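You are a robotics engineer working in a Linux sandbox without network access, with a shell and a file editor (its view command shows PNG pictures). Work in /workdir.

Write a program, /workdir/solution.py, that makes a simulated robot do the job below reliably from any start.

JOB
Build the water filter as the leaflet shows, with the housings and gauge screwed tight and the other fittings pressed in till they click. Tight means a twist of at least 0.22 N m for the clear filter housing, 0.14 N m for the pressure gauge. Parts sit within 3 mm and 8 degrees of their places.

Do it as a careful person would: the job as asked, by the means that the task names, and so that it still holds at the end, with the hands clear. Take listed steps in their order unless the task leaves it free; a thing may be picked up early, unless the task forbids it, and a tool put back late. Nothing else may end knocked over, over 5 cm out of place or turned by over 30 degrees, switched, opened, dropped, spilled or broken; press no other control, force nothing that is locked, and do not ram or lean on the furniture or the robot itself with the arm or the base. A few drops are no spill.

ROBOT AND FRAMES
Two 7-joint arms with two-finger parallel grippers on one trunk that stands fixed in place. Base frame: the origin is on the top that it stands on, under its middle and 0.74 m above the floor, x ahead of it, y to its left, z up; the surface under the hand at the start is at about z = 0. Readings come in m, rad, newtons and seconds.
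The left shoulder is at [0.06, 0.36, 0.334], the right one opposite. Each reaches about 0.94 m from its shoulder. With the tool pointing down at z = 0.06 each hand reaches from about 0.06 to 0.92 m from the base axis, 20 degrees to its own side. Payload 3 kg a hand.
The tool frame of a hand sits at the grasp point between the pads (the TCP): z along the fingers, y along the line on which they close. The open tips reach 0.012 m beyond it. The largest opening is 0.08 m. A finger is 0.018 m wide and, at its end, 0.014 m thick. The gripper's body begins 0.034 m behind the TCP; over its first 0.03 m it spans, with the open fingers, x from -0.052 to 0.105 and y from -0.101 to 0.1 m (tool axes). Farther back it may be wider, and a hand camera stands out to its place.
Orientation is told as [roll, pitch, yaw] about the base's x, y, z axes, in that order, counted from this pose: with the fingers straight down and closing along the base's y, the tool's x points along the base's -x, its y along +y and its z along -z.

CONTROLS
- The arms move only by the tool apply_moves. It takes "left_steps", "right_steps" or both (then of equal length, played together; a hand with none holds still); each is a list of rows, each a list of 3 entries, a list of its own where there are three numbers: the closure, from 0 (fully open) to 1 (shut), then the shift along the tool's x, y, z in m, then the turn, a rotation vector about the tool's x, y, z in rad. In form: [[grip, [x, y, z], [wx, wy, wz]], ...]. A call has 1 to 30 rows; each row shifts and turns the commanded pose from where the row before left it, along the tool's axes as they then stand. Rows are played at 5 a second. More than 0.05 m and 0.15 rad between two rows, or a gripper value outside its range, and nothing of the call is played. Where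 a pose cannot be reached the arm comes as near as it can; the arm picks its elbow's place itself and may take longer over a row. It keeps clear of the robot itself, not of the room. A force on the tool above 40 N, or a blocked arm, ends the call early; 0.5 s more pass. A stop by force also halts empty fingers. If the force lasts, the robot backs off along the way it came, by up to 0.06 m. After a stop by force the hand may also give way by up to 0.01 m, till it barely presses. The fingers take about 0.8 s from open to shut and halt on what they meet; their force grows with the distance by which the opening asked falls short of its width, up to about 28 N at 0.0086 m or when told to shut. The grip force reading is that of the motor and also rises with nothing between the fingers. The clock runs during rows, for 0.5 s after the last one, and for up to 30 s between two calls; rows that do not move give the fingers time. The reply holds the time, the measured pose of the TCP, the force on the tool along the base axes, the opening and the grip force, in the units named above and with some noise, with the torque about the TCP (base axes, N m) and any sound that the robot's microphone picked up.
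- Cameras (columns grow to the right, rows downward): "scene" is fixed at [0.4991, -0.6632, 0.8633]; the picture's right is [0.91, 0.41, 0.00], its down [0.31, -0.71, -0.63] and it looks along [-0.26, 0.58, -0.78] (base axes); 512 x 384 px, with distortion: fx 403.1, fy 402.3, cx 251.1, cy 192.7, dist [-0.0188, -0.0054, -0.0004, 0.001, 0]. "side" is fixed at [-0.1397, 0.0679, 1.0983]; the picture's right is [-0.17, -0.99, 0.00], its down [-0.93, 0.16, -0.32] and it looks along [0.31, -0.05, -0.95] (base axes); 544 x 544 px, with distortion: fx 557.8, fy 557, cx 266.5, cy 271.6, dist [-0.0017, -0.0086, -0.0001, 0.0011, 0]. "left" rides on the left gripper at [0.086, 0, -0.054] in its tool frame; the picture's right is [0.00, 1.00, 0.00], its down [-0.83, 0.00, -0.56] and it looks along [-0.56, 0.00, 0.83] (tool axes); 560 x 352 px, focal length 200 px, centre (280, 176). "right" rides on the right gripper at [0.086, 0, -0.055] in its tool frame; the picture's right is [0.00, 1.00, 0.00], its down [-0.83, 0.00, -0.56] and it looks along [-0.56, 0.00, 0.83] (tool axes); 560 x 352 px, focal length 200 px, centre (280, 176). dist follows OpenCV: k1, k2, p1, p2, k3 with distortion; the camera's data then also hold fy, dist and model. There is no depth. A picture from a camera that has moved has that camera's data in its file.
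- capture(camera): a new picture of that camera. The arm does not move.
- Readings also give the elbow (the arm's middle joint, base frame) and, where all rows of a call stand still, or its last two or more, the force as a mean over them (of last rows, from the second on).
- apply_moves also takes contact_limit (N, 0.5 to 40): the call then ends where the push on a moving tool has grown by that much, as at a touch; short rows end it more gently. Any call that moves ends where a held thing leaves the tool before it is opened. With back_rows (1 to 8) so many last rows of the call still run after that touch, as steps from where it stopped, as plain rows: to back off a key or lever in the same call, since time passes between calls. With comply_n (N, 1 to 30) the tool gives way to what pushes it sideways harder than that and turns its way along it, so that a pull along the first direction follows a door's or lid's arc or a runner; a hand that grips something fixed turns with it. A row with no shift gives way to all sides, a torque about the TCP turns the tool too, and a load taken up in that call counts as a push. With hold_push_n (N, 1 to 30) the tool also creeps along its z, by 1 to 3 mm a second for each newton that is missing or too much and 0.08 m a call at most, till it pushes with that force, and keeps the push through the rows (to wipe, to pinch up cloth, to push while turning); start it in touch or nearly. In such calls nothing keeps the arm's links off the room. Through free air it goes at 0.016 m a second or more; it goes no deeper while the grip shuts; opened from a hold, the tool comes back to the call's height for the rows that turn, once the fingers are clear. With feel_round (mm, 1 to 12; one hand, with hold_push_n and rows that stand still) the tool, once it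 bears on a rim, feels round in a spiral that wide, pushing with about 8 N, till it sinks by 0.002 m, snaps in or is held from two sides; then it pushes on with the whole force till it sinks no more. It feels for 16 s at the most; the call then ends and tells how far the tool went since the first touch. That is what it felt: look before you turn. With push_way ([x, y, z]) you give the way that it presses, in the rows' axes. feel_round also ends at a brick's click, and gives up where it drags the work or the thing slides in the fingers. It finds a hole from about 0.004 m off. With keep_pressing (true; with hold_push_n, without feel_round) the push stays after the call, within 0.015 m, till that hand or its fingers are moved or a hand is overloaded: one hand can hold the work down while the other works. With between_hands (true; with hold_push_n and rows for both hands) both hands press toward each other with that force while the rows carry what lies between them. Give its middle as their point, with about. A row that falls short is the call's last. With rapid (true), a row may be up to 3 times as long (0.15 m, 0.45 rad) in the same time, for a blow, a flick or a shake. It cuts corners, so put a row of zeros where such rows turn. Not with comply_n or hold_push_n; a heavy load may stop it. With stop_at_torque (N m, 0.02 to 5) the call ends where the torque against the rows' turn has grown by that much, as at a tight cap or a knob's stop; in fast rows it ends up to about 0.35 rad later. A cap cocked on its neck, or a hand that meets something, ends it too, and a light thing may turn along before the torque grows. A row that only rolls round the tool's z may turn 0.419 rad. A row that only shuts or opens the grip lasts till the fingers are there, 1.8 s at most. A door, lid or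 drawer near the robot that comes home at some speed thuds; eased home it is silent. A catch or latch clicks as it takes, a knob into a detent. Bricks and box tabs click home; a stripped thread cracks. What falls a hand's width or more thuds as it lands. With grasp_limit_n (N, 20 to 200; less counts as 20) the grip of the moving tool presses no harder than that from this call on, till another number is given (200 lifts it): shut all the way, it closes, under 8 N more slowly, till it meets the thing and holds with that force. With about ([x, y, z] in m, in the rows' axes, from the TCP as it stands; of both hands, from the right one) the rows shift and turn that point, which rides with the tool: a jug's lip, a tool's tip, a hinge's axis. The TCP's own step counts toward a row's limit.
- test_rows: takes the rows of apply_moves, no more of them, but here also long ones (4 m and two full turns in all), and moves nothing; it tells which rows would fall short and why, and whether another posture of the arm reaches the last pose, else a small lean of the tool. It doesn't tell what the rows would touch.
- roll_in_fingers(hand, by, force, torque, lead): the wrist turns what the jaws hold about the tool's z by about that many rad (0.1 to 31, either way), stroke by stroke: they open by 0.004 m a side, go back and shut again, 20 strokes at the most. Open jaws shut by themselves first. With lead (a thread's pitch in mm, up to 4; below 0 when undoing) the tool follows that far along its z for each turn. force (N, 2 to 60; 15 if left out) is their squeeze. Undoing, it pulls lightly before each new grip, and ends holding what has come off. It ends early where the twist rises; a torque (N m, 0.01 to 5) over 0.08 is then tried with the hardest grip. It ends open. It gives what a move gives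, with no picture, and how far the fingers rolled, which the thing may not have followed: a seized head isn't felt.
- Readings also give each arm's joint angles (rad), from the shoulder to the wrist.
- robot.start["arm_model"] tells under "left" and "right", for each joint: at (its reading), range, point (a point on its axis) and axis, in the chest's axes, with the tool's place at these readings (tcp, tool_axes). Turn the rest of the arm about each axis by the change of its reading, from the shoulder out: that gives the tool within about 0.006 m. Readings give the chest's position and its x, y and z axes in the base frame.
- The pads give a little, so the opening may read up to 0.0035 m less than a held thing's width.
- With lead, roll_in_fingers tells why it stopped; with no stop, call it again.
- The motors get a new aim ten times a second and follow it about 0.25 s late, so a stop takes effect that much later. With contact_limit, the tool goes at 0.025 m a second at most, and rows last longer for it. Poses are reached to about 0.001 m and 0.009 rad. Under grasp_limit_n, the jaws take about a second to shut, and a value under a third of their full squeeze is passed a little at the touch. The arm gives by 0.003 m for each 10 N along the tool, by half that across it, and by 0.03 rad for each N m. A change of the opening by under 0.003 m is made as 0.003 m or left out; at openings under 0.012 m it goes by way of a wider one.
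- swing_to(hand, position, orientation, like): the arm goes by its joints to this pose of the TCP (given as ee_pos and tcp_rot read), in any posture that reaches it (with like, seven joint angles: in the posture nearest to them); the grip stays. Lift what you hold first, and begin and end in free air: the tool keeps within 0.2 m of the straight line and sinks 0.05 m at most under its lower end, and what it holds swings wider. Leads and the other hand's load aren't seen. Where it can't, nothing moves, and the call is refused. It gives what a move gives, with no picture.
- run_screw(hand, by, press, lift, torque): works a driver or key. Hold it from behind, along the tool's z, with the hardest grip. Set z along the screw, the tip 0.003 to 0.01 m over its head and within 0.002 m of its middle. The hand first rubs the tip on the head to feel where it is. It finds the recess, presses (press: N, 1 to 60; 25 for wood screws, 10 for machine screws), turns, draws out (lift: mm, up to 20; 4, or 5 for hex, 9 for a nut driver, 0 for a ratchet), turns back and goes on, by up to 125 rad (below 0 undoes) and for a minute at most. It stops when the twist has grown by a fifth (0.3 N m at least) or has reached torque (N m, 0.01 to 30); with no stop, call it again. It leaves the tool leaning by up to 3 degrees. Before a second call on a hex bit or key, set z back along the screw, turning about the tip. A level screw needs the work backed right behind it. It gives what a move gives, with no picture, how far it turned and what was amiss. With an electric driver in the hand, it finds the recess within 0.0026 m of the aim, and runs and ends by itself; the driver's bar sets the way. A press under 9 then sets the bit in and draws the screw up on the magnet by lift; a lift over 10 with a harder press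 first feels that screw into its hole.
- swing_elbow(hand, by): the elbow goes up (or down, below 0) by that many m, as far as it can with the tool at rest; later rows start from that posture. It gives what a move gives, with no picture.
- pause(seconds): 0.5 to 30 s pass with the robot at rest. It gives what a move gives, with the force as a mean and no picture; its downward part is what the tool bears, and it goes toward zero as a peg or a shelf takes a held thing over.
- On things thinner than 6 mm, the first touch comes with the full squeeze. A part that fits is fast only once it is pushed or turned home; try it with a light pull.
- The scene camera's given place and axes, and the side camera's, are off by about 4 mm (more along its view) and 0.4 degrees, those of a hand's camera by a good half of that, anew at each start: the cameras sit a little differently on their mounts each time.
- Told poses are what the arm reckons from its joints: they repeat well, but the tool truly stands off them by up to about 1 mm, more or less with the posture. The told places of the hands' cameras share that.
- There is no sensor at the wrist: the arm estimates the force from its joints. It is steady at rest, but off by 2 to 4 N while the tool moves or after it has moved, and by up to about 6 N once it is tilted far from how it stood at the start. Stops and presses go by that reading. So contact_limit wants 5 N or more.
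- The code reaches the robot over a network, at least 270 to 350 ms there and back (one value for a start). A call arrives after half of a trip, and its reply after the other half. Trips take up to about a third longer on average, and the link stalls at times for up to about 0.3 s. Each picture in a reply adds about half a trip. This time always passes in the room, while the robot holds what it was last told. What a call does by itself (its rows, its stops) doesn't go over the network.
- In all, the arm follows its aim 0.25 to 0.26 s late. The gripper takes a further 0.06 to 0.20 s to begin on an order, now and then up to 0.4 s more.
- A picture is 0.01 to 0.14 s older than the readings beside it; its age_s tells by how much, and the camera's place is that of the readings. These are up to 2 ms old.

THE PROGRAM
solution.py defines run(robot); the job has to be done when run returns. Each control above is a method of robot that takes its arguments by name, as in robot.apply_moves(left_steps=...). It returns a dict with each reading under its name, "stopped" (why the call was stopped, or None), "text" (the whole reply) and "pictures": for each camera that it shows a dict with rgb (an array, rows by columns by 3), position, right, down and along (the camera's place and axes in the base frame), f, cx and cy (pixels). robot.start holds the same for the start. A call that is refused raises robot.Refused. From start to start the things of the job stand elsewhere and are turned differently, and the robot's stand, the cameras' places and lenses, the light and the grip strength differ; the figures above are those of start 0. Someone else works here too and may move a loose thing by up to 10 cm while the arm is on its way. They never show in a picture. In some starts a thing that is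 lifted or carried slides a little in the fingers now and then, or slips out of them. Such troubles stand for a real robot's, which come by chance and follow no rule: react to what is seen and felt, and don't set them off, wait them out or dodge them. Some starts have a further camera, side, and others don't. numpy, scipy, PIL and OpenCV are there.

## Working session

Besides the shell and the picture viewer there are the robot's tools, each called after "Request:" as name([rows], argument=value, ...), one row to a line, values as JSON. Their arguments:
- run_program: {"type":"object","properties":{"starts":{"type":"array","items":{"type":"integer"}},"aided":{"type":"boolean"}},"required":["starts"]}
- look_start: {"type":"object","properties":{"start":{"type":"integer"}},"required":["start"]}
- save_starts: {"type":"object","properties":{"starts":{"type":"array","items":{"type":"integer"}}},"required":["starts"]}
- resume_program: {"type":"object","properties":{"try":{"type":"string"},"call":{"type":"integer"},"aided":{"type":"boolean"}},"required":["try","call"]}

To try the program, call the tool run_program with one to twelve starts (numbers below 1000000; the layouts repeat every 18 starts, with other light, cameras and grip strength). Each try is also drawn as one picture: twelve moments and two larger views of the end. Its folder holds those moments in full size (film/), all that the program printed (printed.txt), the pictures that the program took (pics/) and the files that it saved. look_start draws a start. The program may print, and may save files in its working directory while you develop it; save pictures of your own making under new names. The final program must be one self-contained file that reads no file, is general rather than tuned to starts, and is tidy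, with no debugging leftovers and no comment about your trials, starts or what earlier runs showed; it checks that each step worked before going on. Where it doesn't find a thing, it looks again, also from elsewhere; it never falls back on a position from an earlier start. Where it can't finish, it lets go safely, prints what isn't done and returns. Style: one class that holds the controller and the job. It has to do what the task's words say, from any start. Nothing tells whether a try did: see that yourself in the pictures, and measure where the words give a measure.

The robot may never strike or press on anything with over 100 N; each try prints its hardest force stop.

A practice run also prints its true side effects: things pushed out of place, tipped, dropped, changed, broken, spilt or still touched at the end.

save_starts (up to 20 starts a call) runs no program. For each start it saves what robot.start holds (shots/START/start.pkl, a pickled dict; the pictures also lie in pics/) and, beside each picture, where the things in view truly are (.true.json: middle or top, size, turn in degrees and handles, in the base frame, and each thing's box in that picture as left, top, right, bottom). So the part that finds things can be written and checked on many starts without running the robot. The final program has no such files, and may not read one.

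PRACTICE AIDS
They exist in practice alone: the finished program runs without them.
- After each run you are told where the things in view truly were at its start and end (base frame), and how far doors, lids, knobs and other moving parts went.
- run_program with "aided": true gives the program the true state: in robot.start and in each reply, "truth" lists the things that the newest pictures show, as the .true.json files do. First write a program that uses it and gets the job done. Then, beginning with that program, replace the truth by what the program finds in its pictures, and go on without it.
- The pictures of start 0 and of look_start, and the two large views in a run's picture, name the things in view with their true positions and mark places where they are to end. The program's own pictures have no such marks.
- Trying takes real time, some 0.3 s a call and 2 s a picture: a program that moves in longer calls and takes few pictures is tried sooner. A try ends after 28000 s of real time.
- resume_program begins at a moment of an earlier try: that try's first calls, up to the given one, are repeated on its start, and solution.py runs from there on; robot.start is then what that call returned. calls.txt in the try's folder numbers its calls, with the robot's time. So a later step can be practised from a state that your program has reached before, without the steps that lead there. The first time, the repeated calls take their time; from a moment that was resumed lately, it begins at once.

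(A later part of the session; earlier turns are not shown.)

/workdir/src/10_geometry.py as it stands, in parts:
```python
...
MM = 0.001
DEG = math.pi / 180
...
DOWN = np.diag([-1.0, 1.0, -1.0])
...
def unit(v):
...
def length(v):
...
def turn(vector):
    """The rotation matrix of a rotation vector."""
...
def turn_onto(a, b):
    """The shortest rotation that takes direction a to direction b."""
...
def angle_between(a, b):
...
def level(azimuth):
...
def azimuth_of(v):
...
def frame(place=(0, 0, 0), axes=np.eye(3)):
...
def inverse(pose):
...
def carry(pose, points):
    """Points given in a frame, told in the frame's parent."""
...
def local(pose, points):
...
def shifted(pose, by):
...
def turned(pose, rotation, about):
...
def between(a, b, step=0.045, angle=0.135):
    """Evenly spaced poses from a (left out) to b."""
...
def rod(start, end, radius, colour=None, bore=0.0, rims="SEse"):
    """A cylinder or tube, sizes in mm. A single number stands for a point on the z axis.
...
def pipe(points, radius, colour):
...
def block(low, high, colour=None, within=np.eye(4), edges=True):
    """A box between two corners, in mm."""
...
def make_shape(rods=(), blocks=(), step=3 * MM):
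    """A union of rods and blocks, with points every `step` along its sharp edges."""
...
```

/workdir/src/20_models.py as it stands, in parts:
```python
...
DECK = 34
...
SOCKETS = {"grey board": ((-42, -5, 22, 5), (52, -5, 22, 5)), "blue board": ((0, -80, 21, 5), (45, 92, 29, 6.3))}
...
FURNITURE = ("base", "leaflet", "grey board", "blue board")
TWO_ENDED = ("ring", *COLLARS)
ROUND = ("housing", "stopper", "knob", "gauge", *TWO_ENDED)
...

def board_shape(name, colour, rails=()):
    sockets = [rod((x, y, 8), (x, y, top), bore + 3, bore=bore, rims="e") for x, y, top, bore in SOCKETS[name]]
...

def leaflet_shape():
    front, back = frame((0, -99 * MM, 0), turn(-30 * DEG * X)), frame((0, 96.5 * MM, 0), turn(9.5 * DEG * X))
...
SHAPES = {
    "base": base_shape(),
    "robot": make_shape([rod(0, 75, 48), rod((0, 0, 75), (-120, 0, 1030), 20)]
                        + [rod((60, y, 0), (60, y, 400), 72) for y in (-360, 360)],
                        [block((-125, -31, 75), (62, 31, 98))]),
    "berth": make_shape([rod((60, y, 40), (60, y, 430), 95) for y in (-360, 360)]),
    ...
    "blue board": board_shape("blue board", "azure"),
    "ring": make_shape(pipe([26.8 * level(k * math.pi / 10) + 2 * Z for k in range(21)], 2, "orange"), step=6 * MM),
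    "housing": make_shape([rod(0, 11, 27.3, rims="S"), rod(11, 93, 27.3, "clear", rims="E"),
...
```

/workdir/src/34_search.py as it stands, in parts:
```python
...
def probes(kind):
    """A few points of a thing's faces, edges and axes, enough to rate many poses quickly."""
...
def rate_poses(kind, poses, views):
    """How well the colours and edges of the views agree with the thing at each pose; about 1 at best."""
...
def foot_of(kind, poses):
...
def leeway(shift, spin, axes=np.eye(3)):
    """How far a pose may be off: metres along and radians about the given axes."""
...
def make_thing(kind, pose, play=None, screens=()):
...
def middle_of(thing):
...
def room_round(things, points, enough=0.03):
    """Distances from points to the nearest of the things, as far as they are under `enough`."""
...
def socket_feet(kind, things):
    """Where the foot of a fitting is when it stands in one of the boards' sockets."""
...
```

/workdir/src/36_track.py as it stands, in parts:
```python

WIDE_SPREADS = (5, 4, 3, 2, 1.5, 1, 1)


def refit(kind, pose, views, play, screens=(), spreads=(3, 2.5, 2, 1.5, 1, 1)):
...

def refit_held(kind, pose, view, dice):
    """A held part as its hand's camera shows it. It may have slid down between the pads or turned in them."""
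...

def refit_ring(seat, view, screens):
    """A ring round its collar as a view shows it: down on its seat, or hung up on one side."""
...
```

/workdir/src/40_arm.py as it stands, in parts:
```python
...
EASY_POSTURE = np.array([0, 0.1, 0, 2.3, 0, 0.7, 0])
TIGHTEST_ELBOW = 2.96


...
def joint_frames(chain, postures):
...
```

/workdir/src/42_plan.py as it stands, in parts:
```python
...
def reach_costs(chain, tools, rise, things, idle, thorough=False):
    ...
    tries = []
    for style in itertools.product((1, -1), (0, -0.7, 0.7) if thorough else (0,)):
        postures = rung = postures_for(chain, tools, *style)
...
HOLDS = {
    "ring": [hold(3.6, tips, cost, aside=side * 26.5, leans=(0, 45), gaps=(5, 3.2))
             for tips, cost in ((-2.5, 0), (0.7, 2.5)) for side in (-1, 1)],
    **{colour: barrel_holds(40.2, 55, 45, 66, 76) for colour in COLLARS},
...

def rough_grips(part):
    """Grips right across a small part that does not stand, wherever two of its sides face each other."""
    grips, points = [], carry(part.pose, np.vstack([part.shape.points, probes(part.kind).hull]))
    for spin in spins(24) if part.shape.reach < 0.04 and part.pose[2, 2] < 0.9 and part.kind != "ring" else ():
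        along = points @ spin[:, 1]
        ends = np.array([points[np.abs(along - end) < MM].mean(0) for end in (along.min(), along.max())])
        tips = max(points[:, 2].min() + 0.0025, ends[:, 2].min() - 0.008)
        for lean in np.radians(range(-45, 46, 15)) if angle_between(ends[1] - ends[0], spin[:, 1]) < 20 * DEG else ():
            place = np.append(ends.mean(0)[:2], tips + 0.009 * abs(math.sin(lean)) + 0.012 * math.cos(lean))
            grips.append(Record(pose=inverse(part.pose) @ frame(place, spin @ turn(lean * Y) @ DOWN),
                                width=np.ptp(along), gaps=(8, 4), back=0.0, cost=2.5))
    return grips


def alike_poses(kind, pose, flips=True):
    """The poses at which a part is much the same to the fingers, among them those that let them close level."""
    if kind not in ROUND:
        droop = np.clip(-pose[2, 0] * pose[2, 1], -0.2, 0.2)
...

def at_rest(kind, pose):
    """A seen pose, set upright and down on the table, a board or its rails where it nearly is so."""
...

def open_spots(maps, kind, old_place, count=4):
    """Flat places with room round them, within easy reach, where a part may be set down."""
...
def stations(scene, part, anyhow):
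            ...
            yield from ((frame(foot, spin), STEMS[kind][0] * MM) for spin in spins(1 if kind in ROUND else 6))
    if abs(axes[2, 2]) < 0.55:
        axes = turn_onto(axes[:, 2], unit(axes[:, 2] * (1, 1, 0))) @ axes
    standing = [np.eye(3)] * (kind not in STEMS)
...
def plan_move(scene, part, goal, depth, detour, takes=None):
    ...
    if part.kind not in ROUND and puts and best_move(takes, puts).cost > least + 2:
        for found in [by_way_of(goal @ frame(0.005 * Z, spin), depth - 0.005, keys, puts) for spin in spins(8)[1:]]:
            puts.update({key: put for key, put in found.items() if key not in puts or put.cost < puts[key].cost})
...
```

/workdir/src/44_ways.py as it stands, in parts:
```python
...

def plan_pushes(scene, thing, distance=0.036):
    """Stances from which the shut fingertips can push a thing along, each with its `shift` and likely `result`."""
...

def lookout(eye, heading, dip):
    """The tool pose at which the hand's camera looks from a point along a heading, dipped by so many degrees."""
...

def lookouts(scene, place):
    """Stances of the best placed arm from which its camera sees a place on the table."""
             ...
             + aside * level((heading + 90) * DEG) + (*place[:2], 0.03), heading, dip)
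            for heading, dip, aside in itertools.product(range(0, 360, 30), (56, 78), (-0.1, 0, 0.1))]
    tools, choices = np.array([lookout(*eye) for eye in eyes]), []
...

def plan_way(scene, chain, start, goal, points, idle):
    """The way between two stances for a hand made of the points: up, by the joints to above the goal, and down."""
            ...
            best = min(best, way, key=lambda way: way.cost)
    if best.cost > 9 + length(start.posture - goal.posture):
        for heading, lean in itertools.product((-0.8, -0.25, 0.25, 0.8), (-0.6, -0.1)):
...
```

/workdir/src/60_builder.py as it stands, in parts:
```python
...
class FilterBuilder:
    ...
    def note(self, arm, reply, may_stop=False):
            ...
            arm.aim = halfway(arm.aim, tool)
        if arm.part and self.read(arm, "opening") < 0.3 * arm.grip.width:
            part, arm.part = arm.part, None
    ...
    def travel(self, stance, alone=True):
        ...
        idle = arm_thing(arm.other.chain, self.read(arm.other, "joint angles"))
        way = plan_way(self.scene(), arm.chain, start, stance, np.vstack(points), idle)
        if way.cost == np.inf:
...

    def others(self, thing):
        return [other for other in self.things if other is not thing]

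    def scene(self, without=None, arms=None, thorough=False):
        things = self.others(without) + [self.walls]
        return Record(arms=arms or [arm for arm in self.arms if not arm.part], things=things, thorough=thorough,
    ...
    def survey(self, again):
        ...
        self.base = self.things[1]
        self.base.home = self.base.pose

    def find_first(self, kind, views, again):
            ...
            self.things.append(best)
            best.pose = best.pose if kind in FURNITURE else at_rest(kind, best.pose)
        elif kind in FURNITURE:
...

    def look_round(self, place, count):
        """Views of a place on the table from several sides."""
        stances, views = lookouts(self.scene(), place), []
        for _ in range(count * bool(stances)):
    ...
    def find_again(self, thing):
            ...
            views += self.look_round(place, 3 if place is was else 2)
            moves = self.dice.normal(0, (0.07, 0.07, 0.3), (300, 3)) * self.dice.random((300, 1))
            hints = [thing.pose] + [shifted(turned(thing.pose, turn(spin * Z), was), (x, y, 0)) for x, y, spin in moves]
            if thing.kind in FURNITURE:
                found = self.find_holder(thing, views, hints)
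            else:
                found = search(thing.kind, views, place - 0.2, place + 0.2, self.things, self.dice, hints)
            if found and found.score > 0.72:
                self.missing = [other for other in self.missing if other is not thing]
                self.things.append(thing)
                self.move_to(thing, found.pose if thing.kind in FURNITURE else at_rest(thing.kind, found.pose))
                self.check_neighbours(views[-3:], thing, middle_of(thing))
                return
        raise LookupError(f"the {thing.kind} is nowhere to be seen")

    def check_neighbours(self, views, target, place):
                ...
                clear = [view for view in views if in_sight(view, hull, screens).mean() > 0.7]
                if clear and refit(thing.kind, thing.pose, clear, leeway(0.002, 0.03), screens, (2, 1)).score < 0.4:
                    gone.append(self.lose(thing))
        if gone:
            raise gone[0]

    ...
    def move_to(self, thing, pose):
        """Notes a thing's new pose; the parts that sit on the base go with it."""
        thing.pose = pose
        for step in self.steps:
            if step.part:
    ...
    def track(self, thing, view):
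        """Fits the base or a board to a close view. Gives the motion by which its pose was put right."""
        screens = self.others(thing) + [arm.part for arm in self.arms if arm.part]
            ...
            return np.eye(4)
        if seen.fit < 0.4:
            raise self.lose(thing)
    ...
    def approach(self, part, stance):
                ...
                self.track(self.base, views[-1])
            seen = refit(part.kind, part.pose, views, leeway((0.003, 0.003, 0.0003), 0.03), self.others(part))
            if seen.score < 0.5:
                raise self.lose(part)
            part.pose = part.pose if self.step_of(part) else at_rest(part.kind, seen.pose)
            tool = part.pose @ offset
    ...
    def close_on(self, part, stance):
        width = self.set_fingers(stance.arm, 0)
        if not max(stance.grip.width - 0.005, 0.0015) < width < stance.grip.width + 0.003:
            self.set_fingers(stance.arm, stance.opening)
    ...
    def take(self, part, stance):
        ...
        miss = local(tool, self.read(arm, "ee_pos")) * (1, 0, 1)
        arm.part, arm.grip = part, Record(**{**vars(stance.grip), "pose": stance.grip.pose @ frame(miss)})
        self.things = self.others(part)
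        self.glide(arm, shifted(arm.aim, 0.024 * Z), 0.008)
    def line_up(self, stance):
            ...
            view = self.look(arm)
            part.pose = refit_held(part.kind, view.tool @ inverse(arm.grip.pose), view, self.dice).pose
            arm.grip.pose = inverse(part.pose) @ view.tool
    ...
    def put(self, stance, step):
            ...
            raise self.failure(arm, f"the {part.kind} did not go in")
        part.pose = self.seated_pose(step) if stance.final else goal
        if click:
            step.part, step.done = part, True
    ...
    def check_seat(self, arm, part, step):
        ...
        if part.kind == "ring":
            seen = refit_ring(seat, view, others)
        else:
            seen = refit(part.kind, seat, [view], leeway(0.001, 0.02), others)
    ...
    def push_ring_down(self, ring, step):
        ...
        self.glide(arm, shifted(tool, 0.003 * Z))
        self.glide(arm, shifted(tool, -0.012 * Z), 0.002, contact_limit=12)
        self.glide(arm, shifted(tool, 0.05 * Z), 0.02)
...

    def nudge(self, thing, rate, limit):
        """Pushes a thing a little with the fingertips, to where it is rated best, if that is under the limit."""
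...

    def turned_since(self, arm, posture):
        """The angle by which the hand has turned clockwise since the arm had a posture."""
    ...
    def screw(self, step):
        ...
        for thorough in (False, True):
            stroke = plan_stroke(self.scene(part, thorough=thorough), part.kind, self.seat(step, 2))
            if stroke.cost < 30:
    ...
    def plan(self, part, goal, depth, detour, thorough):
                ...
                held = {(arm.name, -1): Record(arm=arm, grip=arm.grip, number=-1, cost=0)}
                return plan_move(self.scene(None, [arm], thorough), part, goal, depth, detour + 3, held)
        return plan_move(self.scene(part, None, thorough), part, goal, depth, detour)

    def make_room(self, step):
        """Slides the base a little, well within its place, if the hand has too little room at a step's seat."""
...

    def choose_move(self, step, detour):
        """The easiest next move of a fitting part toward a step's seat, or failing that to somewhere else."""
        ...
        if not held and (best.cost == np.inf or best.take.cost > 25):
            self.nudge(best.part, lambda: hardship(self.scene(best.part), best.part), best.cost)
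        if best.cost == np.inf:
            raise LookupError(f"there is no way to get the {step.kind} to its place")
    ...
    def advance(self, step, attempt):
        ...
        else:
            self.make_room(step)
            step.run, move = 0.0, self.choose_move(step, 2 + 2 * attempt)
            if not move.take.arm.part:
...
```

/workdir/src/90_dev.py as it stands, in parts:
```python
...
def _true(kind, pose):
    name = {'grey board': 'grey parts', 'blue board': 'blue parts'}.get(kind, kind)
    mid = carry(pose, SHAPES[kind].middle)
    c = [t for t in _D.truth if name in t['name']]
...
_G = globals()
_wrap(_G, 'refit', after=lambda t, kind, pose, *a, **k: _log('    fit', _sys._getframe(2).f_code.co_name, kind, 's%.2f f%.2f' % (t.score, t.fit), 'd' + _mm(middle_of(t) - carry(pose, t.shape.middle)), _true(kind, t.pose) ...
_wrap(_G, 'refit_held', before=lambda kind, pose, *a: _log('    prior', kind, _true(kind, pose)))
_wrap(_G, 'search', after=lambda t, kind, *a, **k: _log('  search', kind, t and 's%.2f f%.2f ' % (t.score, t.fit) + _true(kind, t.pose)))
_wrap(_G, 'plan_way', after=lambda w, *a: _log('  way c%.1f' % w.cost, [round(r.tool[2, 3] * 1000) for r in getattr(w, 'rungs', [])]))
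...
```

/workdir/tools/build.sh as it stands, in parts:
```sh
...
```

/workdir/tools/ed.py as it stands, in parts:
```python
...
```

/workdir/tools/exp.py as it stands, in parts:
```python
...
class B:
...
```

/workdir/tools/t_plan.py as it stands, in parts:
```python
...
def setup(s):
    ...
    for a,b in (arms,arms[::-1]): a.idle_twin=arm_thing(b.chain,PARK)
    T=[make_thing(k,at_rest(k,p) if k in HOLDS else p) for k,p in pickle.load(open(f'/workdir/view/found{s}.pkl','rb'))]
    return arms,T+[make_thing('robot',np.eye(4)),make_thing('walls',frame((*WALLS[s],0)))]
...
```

View /tmp/p.png

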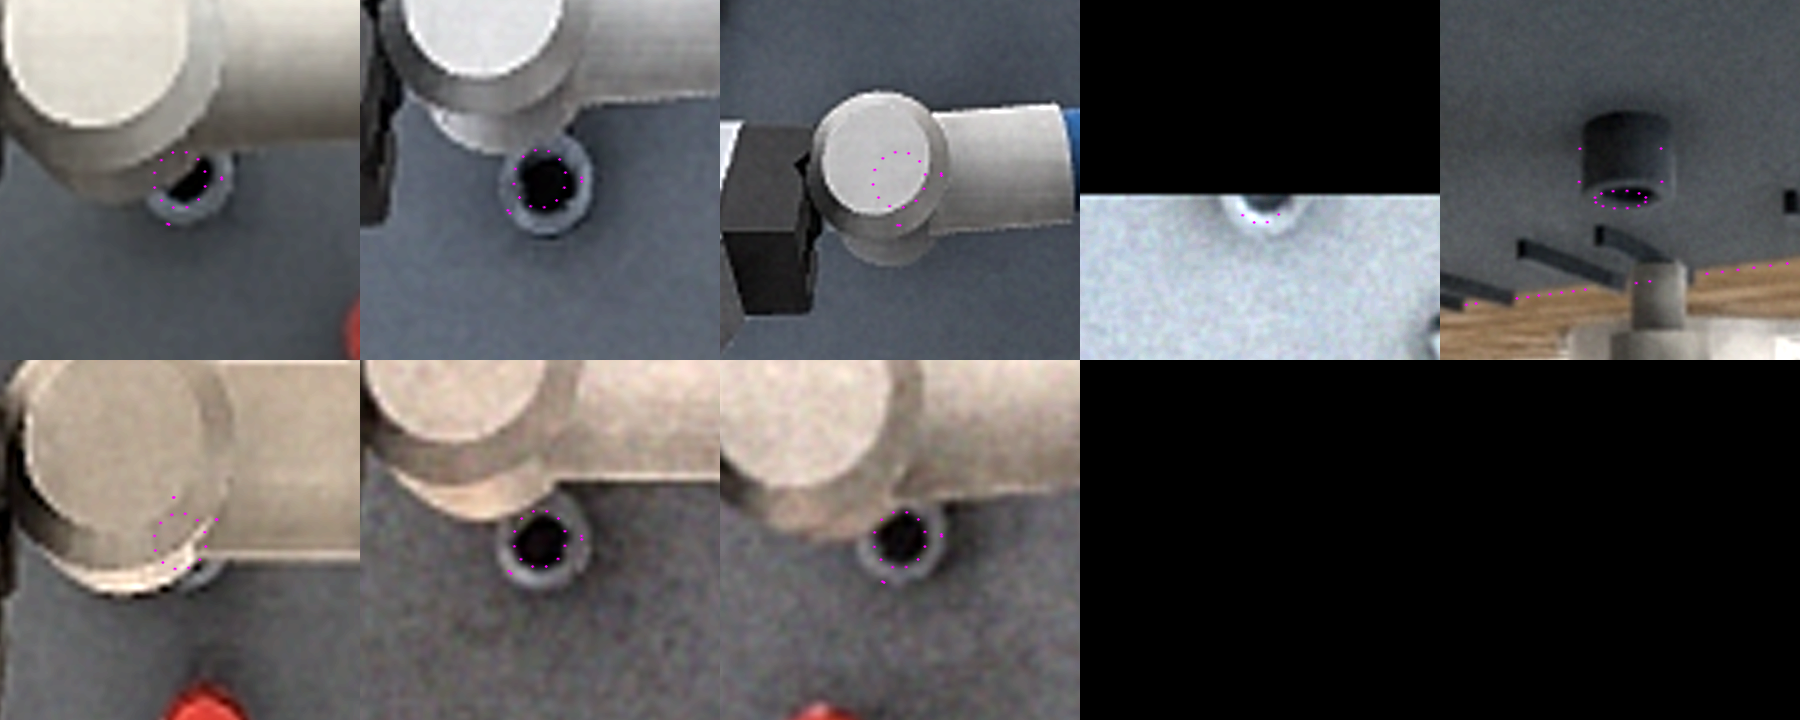

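```bash
cd /workdir/tools; export OMP_NUM_THREADS=1; cp -r ../src /tmp/src_019; cat > /tmp/a.py <<'F'
from ed import *
# models
span('def board_shape(','def leaflet_shape','''def socket_rods(board):
    return [solid for x, y, top, bore in SOCKETS[board] for solid in
            (rod((x, y, 8), (x, y, top), bore + 3.2, bore=bore, rims="Ee"),
             rod((x, y, 8), (x, y, top - 3), bore - 0.5, "black", rims=""))]


def board_shape(name, colour, rails=()):
    sockets = [rod((x, y, 8), (x, y, top), bore + 3, bore=bore, rims="e") for x, y, top, bore in SOCKETS[name]]
    bars = [block((x - 2, -117.5, 8), (x + 2, -53.5, 15), edges=False) for x in rails]
    return make_shape(sockets, [block((-124.5, -124.5, 0), (124.5, 124.5, 8), colour)] + bars, 6 * MM)


''')
sub('''    "ring": make_shape(pipe(''','''    **{f"{board} sockets": make_shape(socket_rods(board), step=2 * MM) for board in SOCKETS},
    "ring": make_shape(pipe(''')
# tracking
span('def refit_held(','def refit_ring','''def refit_near(kind, pose, views, play, screens, spreads=(3, 2.5, 2, 1.5, 1, 1)):
    """As refit, but the thing may also have slid along by a centimetre or so."""
    seen = refit(kind, pose, views, play, screens, spreads)
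    if seen.score > 0.9:
        return seen
    slides = np.array([shifted(pose, (x * MM, y * MM, 0)) for x, y in itertools.product(range(-12, 13), repeat=2)])
    slid = refit(kind, slides[rate_poses(kind, slides, views).argmax()], views, play, screens)
    return slid if slid.score > max(seen.score + 0.15, 0.7) else seen


def refit_held(kind, pose, view, wobble, dice):
    """A held part as its hand's camera shows it. It may have slid down between the pads or, less likely, turned."""
    def oddity(poses):
        moves = (poses @ np.append(local(pose, pivot), 1))[:, :3] - pivot
        turns = Rotation.from_matrix(poses[:, :3, :3] @ pose[:3, :3].T).as_rotvec()
        sizes = np.hstack([moves @ axes, turns @ axes]) / spreads * (1, 1, 1, 1, 1, kind not in ROUND)
        sizes[:, 2] = sizes[:, 2].clip(-3)
        return 0.03 * np.log1p(sizes ** 2).sum(1)

    def fitted(guess):
        play = leeway(1.6 * spreads[:3], spreads[3:], axes)
        play[:3, 3:] = np.cross(play[3:, 3:].T, carry(guess, SHAPES[kind].middle) - pivot).T
        return refit(kind, guess, [view], play, (), (4, 3, 2.5, 2, 1.5, 1))

    across, pivot = view.tool[:3, 1], view.tool[:3, 3]
    ahead = unit(np.cross(across, Z))
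    axes = np.column_stack([ahead, across, np.cross(ahead, across)])
    spreads = np.array([0.0015, 0.0007, 0.0015, min(wobble, 0.015), wobble, 0.03])
    hold_left = carry(pose, probes(kind).hull)[:, 2].max() - carry(view.tool, FINGER_POINTS)[:, 2].min()
    steps = dice.standard_t(2, (900, 6)) * spreads * (1, 0, 1, 0, 1, kind not in ROUND) * (dice.random((900, 6)) < 0.7)
    steps[500:, 2] = -dice.uniform(0.004, np.clip(hold_left, 0.005, 0.035), 400)
    guesses = np.array([shifted(turned(pose, turn(axes @ step[3:]), pivot), axes @ step[:3]) for step in steps])
    merits = rate_poses(kind, guesses, [view]) - oddity(guesses)
    picks = [*np.argsort(-merits[:500])[[0, 3, 10]], *500 + np.argsort(-merits[500:])[[0, 5]]]
    return max(map(fitted, [pose, *guesses[picks]]), key=lambda thing: thing.score - oddity(thing.pose[None])[0])


''')
span('def refit_ring(',None,'''def refit_ring(seat, views, screens):
    """A ring round its collar as the views show it, once as down on its seat and once as hung up on one side."""
    middle = carry(seat, SHAPES["ring"].middle)
    askew = [shifted(turned(seat, turn(0.28 * level(k * math.pi / 6)), middle), 0.0085 * Z) for k in range(12)]
    return (refit("ring", seat, views, leeway((0.001, 0.001, 0.0004), 0.01), screens),
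            max((refit("ring", pose, views, leeway(0.001, 0.05), screens) for pose in askew), key=lambda ring: ring.fit))
''')
# planner
sub('''    for style in itertools.product((1, -1), (0, -0.7, 0.7) if thorough else (0,)):''','''    for style in POSTURE_STYLES if thorough else POSTURE_STYLES[:2]:''')
sub('''TIGHTEST_ELBOW = 2.96
''','''TIGHTEST_ELBOW = 2.97
# The ways in which the wrist may be bent and the elbow swung out, the usual ones first.
POSTURE_STYLES = ((1, 0), (-1, 0), (1, -0.7), (1, 0.7), (-1, -0.7), (-1, 0.7), (1, -1.15), (1, 1.15))
''')
sub('''    "ring": [hold(3.6, tips, cost, aside=side * 26.5, leans=(0, 45), gaps=(5, 3.2))
             for tips, cost in ((-2.5, 0), (0.7, 2.5)) for side in (-1, 1)],''','''    "ring": [hold(3.6, tips, cost, aside=side * 26.5, leans=leans, gaps=(5, 3.2)) for side in (-1, 1)
             for tips, cost, leans in ((-2.5, 0, (0, 45)), (0.6, 4.5, (0, 45)), (0.6, 5, (50, 55, 5)))],''')
span('def rough_grips(','def alike_poses','''def rough_grips(part):
    """Grips right across a small part that does not stand, where it is narrow and two of its sides face each other."""
    grips, points = [], carry(part.pose, np.vstack([part.shape.points, probes(part.kind).hull]))
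    for spin in spins(36) if part.shape.reach < 0.04 and part.pose[2, 2] < 0.9 and part.kind != "ring" else ():
        along = points @ spin[:, 1]
        ends = np.array([points[np.abs(along - end) < MM].mean(0) for end in (along.min(), along.max())])
        narrowest = min(np.ptp(points @ spin @ level(angle * DEG)) for angle in range(60, 121, 5))
        if np.ptp(along) < 1.06 * narrowest and angle_between(ends[1] - ends[0], spin[:, 1]) < 20 * DEG:
            tips = max(points[:, 2].min() + 0.0025, ends[:, 2].min() - 0.008)
            for lean in np.radians(range(-45, 46, 15)):
                place = np.append(ends.mean(0)[:2], tips + 0.009 * abs(math.sin(lean)) + 0.012 * math.cos(lean))
                grips.append(Record(pose=inverse(part.pose) @ frame(place, spin @ turn(lean * Y) @ DOWN),
                                    width=np.ptp(along), gaps=(8, 4), back=0.0, cost=2.5))
    return grips[:7] if part.kind in ROUND and part.pose[2, 2] < -0.98 else grips


''')
span('def at_rest(','def open_spots','''def at_rest(kind, pose, things):
    """A seen pose, set upright or level, and down on what bears it, where it nearly is so."""
    axis, levels = pose[:3, 2], (0, 8, 15, DECK) if kind == "ring" else (0, 8, DECK)
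    way = Z * np.sign(axis[2]) if abs(axis[2]) > 0.7 or kind in ("stopper", "gauge") else unit(axis * (1, 1, 0))
    if kind != "spout" and angle_between(axis, way) < (9 if SHAPES[kind].reach < 0.04 else 3 + 3 * abs(way[2])) * DEG:
        pose = turned(pose, turn_onto(axis, way), carry(pose, SHAPES[kind].middle))
    levels = [foot[2] / MM for foot in socket_feet(kind, things) if length(foot - pose[:3, 3]) < 0.012] or levels
    drop = min((foot_of(kind, pose) - height * MM for height in levels), key=abs)
    return shifted(pose, -drop * Z * (-0.004 < drop < 0.0025))


''')
sub('''    if abs(axes[2, 2]) < 0.55:
        axes = turn_onto(axes[:, 2], unit(axes[:, 2] * (1, 1, 0))) @ axes''','''    if axes[2, 2] < 0.55 and (axes[2, 2] > -0.55 or kind not in TWO_ENDED):
        axes = turn_onto(axes[:, 2], level(azimuth_of(axes[:, 2]))) @ axes''')
span('def plan_pushes(','def lookout(','''def plan_pushes(scene, part, distance=0.036):
    """Stances from which the shut fingertips can push a part along, each with its `shift` and likely `result`."""
    middle = middle_of(part)
    hull = carry(part.pose, probes(part.kind).hull) - middle
    height = hull[:, 2].min() + min(0.6 * np.ptp(hull[:, 2]), 0.018)
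    for way in (level(azimuth_of(part.pose[:3, 2]) + k * math.pi / 4) for k in range(8)):
        place = middle + ((hull @ way).min() - 0.024) * way + height * Z
        stance = plan_poke(scene, place, way)
        if stance.cost < np.inf:
            tips = carry(stance.tool, FINGER_POINTS) - place
            stance.shift = (distance + 0.024 - (tips[tips[:, 2] < hull[:, 2].max() - height] @ way).max()) * way
            stance.result = shifted(part.pose, distance * way)
            yield stance


''')
sub('def lookouts(scene, place):','def lookouts(scene, place, dips):')
sub('range(0, 360, 30), (56, 78), (-0.1','range(0, 360, 30), dips, (-0.1')
span('''    if best.cost > 9 + length(start.posture - goal.posture):''',None,'''    middle = (start.posture + goal.posture) / 2
    vias = [np.array([heading, lean, 0, 1.9 - 0.75 * lean, 0, 1.25, middle[6]])
            for heading, lean in itertools.product((-0.8, -0.25, 0.25, 0.8), (-0.6, -0.1))]
    vias += list(dice.normal(middle, 0.45, (80, 7)).clip(chain.low, chain.high - 0.1))
    for count, posture in enumerate(vias if best.cost > 9 + length(start.posture - goal.posture) else ()):
        if count < 8 or best.cost == np.inf and swing_cost(posture, posture) < np.inf:
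            via = Record(posture=posture, tool=joint_frames(chain, posture)[0, 7])
            up, down = (min((Record(**{**vars(rung), "cost": rung.cost + swing_cost(rung.posture, posture)})
                             for rung in rungs), key=lambda rung: rung.cost) for rungs in (ups, downs))
            best = min(best, Record(rungs=[up, via, down], cost=up.cost + down.cost + 1), key=lambda way: way.cost)
    return best
''')
sub('def plan_way(scene, chain, start, goal, points, idle):','def plan_way(scene, chain, start, goal, points, idle, dice):')
sub('np.vstack(points), idle)','np.vstack(points), idle, self.dice)')
# builder
sub('''    def others(self, thing):
        return [other for other in self.things if other is not thing]

    def scene(self, without=None, arms=None, thorough=False):
        things = self.others(without) + [self.walls]''','''    def others(self, *things):
        return [other for other in self.things if all(other is not thing for thing in things)]

    def scene(self, *without, arms=None, thorough=False):
        things = self.others(*without) + [self.walls]''')
sub('self.scene(None, [arm], thorough)','self.scene(arms=[arm], thorough=thorough)')
sub('self.scene(part, None, thorough)','self.scene(part, thorough=thorough)')
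sub('''        self.base.home = self.base.pose
''','')
sub('else at_rest(kind, best.pose)','else at_rest(kind, best.pose, self.things)')
sub('''    def look_round(self, place, count):
        """Views of a place on the table from several sides."""
        stances, views = lookouts(self.scene(), place), []''','''    def look_round(self, place, count, dips=(56, 78)):
        """Views of a place on the table from several sides."""
        stances, views = lookouts(self.scene(), place, dips), []''')
span('''            moves = self.dice.normal(0, (0.07''','''        raise LookupError(f"the {thing.kind} is nowhere''','''            moves = self.dice.normal(0, (0.07, 0.07, 0.3), (300, 3)) * self.dice.random((300, 1))
            hints = [shifted(turned(thing.pose, turn(spin * Z), was), (x, y, 0)) for x, y, spin in [(0, 0, 0), *moves]]
            if thing.kind in FURNITURE:
                found = views and self.find_holder(thing, views, hints)
            else:
                found = views and search(thing.kind, views, place - 0.2, place + 0.2, self.things, self.dice, hints)
            if found and found.score > 0.72:
                self.missing = [other for other in self.missing if other is not thing]
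                self.things.append(thing)
                self.move_to(thing, found.pose)
                self.check_neighbours(views[-3:], thing, middle_of(thing))
                return
''')
sub('''                if clear and refit(thing.kind, thing.pose, clear, leeway(0.002, 0.03), screens, (2, 1)).score < 0.4:
                    gone.append(self.lose(thing))''','''                if clear and refit(thing.kind, thing.pose, clear, leeway(0.002, 0.03), screens, (2, 1)).score < 0.4:
                    seen = refit_near(thing.kind, thing.pose, clear, RESTING_PLAY, screens)
                    self.move_to(thing, seen.pose)
                    gone += [self.lose(thing)] if seen.score < 0.7 else []''')
sub('''WIDE_SPREADS = (5, 4, 3, 2, 1.5, 1, 1)
''','''WIDE_SPREADS = (5, 4, 3, 2, 1.5, 1, 1)
RESTING_PLAY = leeway((0.003, 0.003, 0.0003), 0.03)
''')
sub('''        """Notes a thing's new pose; the parts that sit on the base go with it."""
        thing.pose = pose
''','''        """Notes a thing's new pose; the parts that sit on the base go with it."""
        thing.pose = pose if thing.kind in FURNITURE else at_rest(thing.kind, pose, self.things)
''')
span('''        """Fits the base or a board to a close view.''','''        if seen.fit < 0.4:''','''        """Fits the base, or a board's sockets, to a close view. Gives the motion by which its pose was put right."""
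        kind = f"{thing.kind} sockets" if thing.kind in SOCKETS else thing.kind
        screens = self.others(thing) + [arm.part for arm in self.arms if arm.part]
        flat = frame(thing.pose[:3, 3] * (1, 1, 0), thing.pose[:3, :3])
        play = leeway((0.003, 0.003, 0.0005), (0.02 if thing is self.base else 0.003) * Z)
        seen = refit_near(kind, flat, [view], play, screens, WIDE_SPREADS)
        if seen.shown < 0.22 * len(seen.shape.points):
            return np.eye(4)
''')
sub('''            seen = refit(part.kind, part.pose, views, leeway((0.003, 0.003, 0.0003), 0.03), self.others(part))''','''            seen = refit_near(part.kind, part.pose, views, RESTING_PLAY, self.others(part))''')
sub('''            part.pose = part.pose if self.step_of(part) else at_rest(part.kind, seen.pose)''','''            self.move_to(part, seen.pose)''')
sub('max(stance.grip.width - 0.005, 0.0015)','max(stance.grip.width - 0.005, 0.0008)')
sub('< 0.3 * arm.grip.width','< 0.15 * arm.grip.width')
sub('''        arm.part, arm.grip = part, Record(**{**vars(stance.grip), "pose": stance.grip.pose @ frame(miss)})
''','''        pose, steady = stance.grip.pose @ frame(miss), abs(part.pose[2, 2]) > 0.9999 and part.kind != "ring"
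        arm.part, arm.grip = part, Record(**{**vars(stance.grip), "pose": pose}, first=pose, wobble=0.03 - 0.02 * steady)
''')
sub('''            part.pose = refit_held(part.kind, view.tool @ inverse(arm.grip.pose), view, self.dice).pose''','''            part.pose = refit_held(part.kind, view.tool @ inverse(arm.grip.first), view, arm.grip.wobble, self.dice).pose''')
sub('''        part.pose = self.seated_pose(step) if stance.final else goal
''','''        part.pose = self.seated_pose(step) if stance.final else self.tool(arm) @ inverse(arm.grip.pose)
''')
sub('goal @ frame(0.005 * Z, spin), depth - 0.005','goal @ frame(0.002 * Z, spin), depth - 0.002')
sub('''            seen = refit_ring(seat, view, others)
''','''            down, hung = refit_ring(seat, [view], others)
            if -0.1 < down.fit - hung.fit < 0.2:
                down, hung = refit_ring(seat, [view] + self.look_round(seat[:3, 3], 1, (50,)), others)
            seen = hung if hung.fit > down.fit else down
''')
sub('''        self.glide(arm, shifted(tool, -0.012 * Z), 0.002, contact_limit=12)''','''        self.glide(arm, shifted(tool, -0.013 * Z), 0.0015, contact_limit=24)''')
span('    def nudge(','    def turned_since','''    def nudge(self, part, limit):
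        """Pushes a part a little with the fingertips to where it is easier to take, if that costs under the limit."""
        scene, rest, hull = self.scene(), self.scene(part), probes(part.kind).hull
        pushes = list(plan_pushes(scene, part))
        for push in pushes:
            moved = make_thing(part.kind, push.result)
            maps, end = relief(rest.things + [moved]), shifted(push.tool, push.result[:3, 3] - part.pose[:3, 3])
            push.cost = hardship(rest, moved) + 0.2 * (push.cost + hand_costs(maps, maps, end[None], SHUT)[0][0])
            before, after = (room_round(rest.things, carry(thing.pose, hull) + 0.004 * Z) for thing in (part, moved))
            if after.min() < min(before.min(), 0.002) - 0.0005:
                push.cost = np.inf
        push = min(pushes, key=lambda push: push.cost, default=Record(cost=np.inf))
        if push.cost < limit:
            arm, error = push.arm, RuntimeError(f"there is no room to push the {part.kind}")
            self.come_to_poke(push)
            if self.lower(arm, push.tool, 0.03) < 0.002:
                self.glide(arm, shifted(arm.aim, push.shift), 0.004, contact_limit=12)
                part.pose, error = push.result, self.lose(part)
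            back = shifted(arm.aim, -0.012 * unit(push.shift))
            self.play(arm, between(arm.aim, back) + between(back, shifted(back, 0.05 * Z), 0.02))
            arm.failures.append(push.tool)
            raise error

''')
span('    def make_room(','    def choose_move','''    def clearing_move(self, part):
        """The move that puts aside the neighbour which is most in the hand's way at a part, if one is."""
        def ease(*without):
            return hardship(self.scene(part, *without, thorough=True), part)

        near = [thing for thing in self.loose_parts(*HOLDS) if 0 < length(middle_of(thing) - middle_of(part)) < 0.25]
        worst = min(near, key=ease, default=None)
        return self.plan(worst, None, 0, 0, False) if worst and ease(worst) < ease() - 8 else Record(cost=np.inf)

''')
sub('''            self.nudge(best.part, lambda: hardship(self.scene(best.part), best.part), best.cost)
''','''            clearing = self.clearing_move(best.part)
            if clearing.cost < 20:
                return clearing
            self.nudge(best.part, best.cost)
''')
sub('''            self.make_room(step)
''','')
sub('''_wrap(_G, 'refit_held', before=lambda kind, pose, *a: _log('    prior', kind, _true(kind, pose)))''','''_wrap(_G, 'refit_held', before=lambda kind, pose, *a: _log('    prior', kind, _true(kind, pose)), after=lambda t, kind, *a: _log('    held', kind, 's%.2f f%.2f' % (t.score, t.fit), _true(kind, t.pose)))''')
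sub('''after=lambda t, kind, pose, *a, **k: _log('    fit', _sys._getframe(2).f_code.co_name''','''after=lambda t, kind, pose, *a, **k: _sys._getframe(2).f_code.co_name not in ('fitted', '<genexpr>', 'refit_ring') and _log('    fit', _sys._getframe(2 + (_sys._getframe(2).f_code.co_name == 'refit_near')).f_code.co_name''')
sub('''_wrap(_G, 'search',''','''_wrap(_G, 'refit_ring', after=lambda r, *a: _log('    ringfit down %.2f hung %.2f' % (r[0].fit, r[1].fit), _true('ring', r[0].pose)))
_wrap(_G, 'search',''')
sub("{'grey board': 'grey parts', 'blue board': 'blue parts'}.get(kind, kind)\n","{'grey board': 'grey parts', 'blue board': 'blue parts'}.get(kind[:10], kind); kind = kind.replace(' sockets', '')\n")
F
python < /tmp/a.py && ./build.sh; sed -i 's/at_rest(k,p) if/at_rest(k,p,[]) if/' t_plan.py; grep -n "at_rest" *.py; cat par.sh; python - <<'F'
from lib import *
print({k:len(s.points) for k,s in SHAPES.items() if 'b' in k})
F
```

```text
2284 solution.py
t_plan.py:17:    T=[make_thing(k,at_rest(k,p,[]) if k in HOLDS else p) for k,p in pickle.load(open(f'/workdir/view/found{s}.pkl','rb'))]
#!/bin/bash
cd /workdir/tools; export OMP_NUM_THREADS=1; f=$1; shift
(python $f "range(0,9)" "$@" > /tmp/o1 2>&1 &  python $f "range(9,18)" "$@" > /tmp/o2 2>&1; wait); cat /tmp/o1 /tmp/o2
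{'base': 609, 'robot': 1252, 'berth': 796, 'grey board': 356, 'blue board': 356, 'grey board sockets': 84, 'blue board sockets': 92, 'black': 112, 'knob': 103, 'elbow': 135}
```

```bash
cd /workdir; ls src tools; wc -l src/*
```

```text
src:
10_geometry.py
20_models.py
30_vision.py
32_colour.py
34_search.py
36_track.py
40_arm.py
42_plan.py
44_ways.py
60_builder.py
90_dev.py

tools:
_a.py
b.sh
bad.sh
basic.py
build.sh
crop.py
data.py
ed.py
exp.py
fits.py
held.py
heldset.py
l.sh
lib.py
m_all.py
m_base.py
m_cal.py
m_pad.py
m_parts.py
m_spout.py
measure.py
mont.py
par.sh
pics.py
replay.py
rings.py
s.sh
seatmap.py
show.py
snap.py
t.py
t_cal.py
t_find.py
t_held.py
t_held.sh
t_ik.py
t_nudge.py
t_plan.py
t_probe.py
top.py
truths.py
why.py
   262 src/10_geometry.py
   101 src/20_models.py
    93 src/30_vision.py
    76 src/32_colour.py
   338 src/34_search.py
    57 src/36_track.py
   115 src/40_arm.py
   357 src/42_plan.py
   126 src/44_ways.py
   685 src/60_builder.py
    74 src/90_dev.py
  2284 total
```

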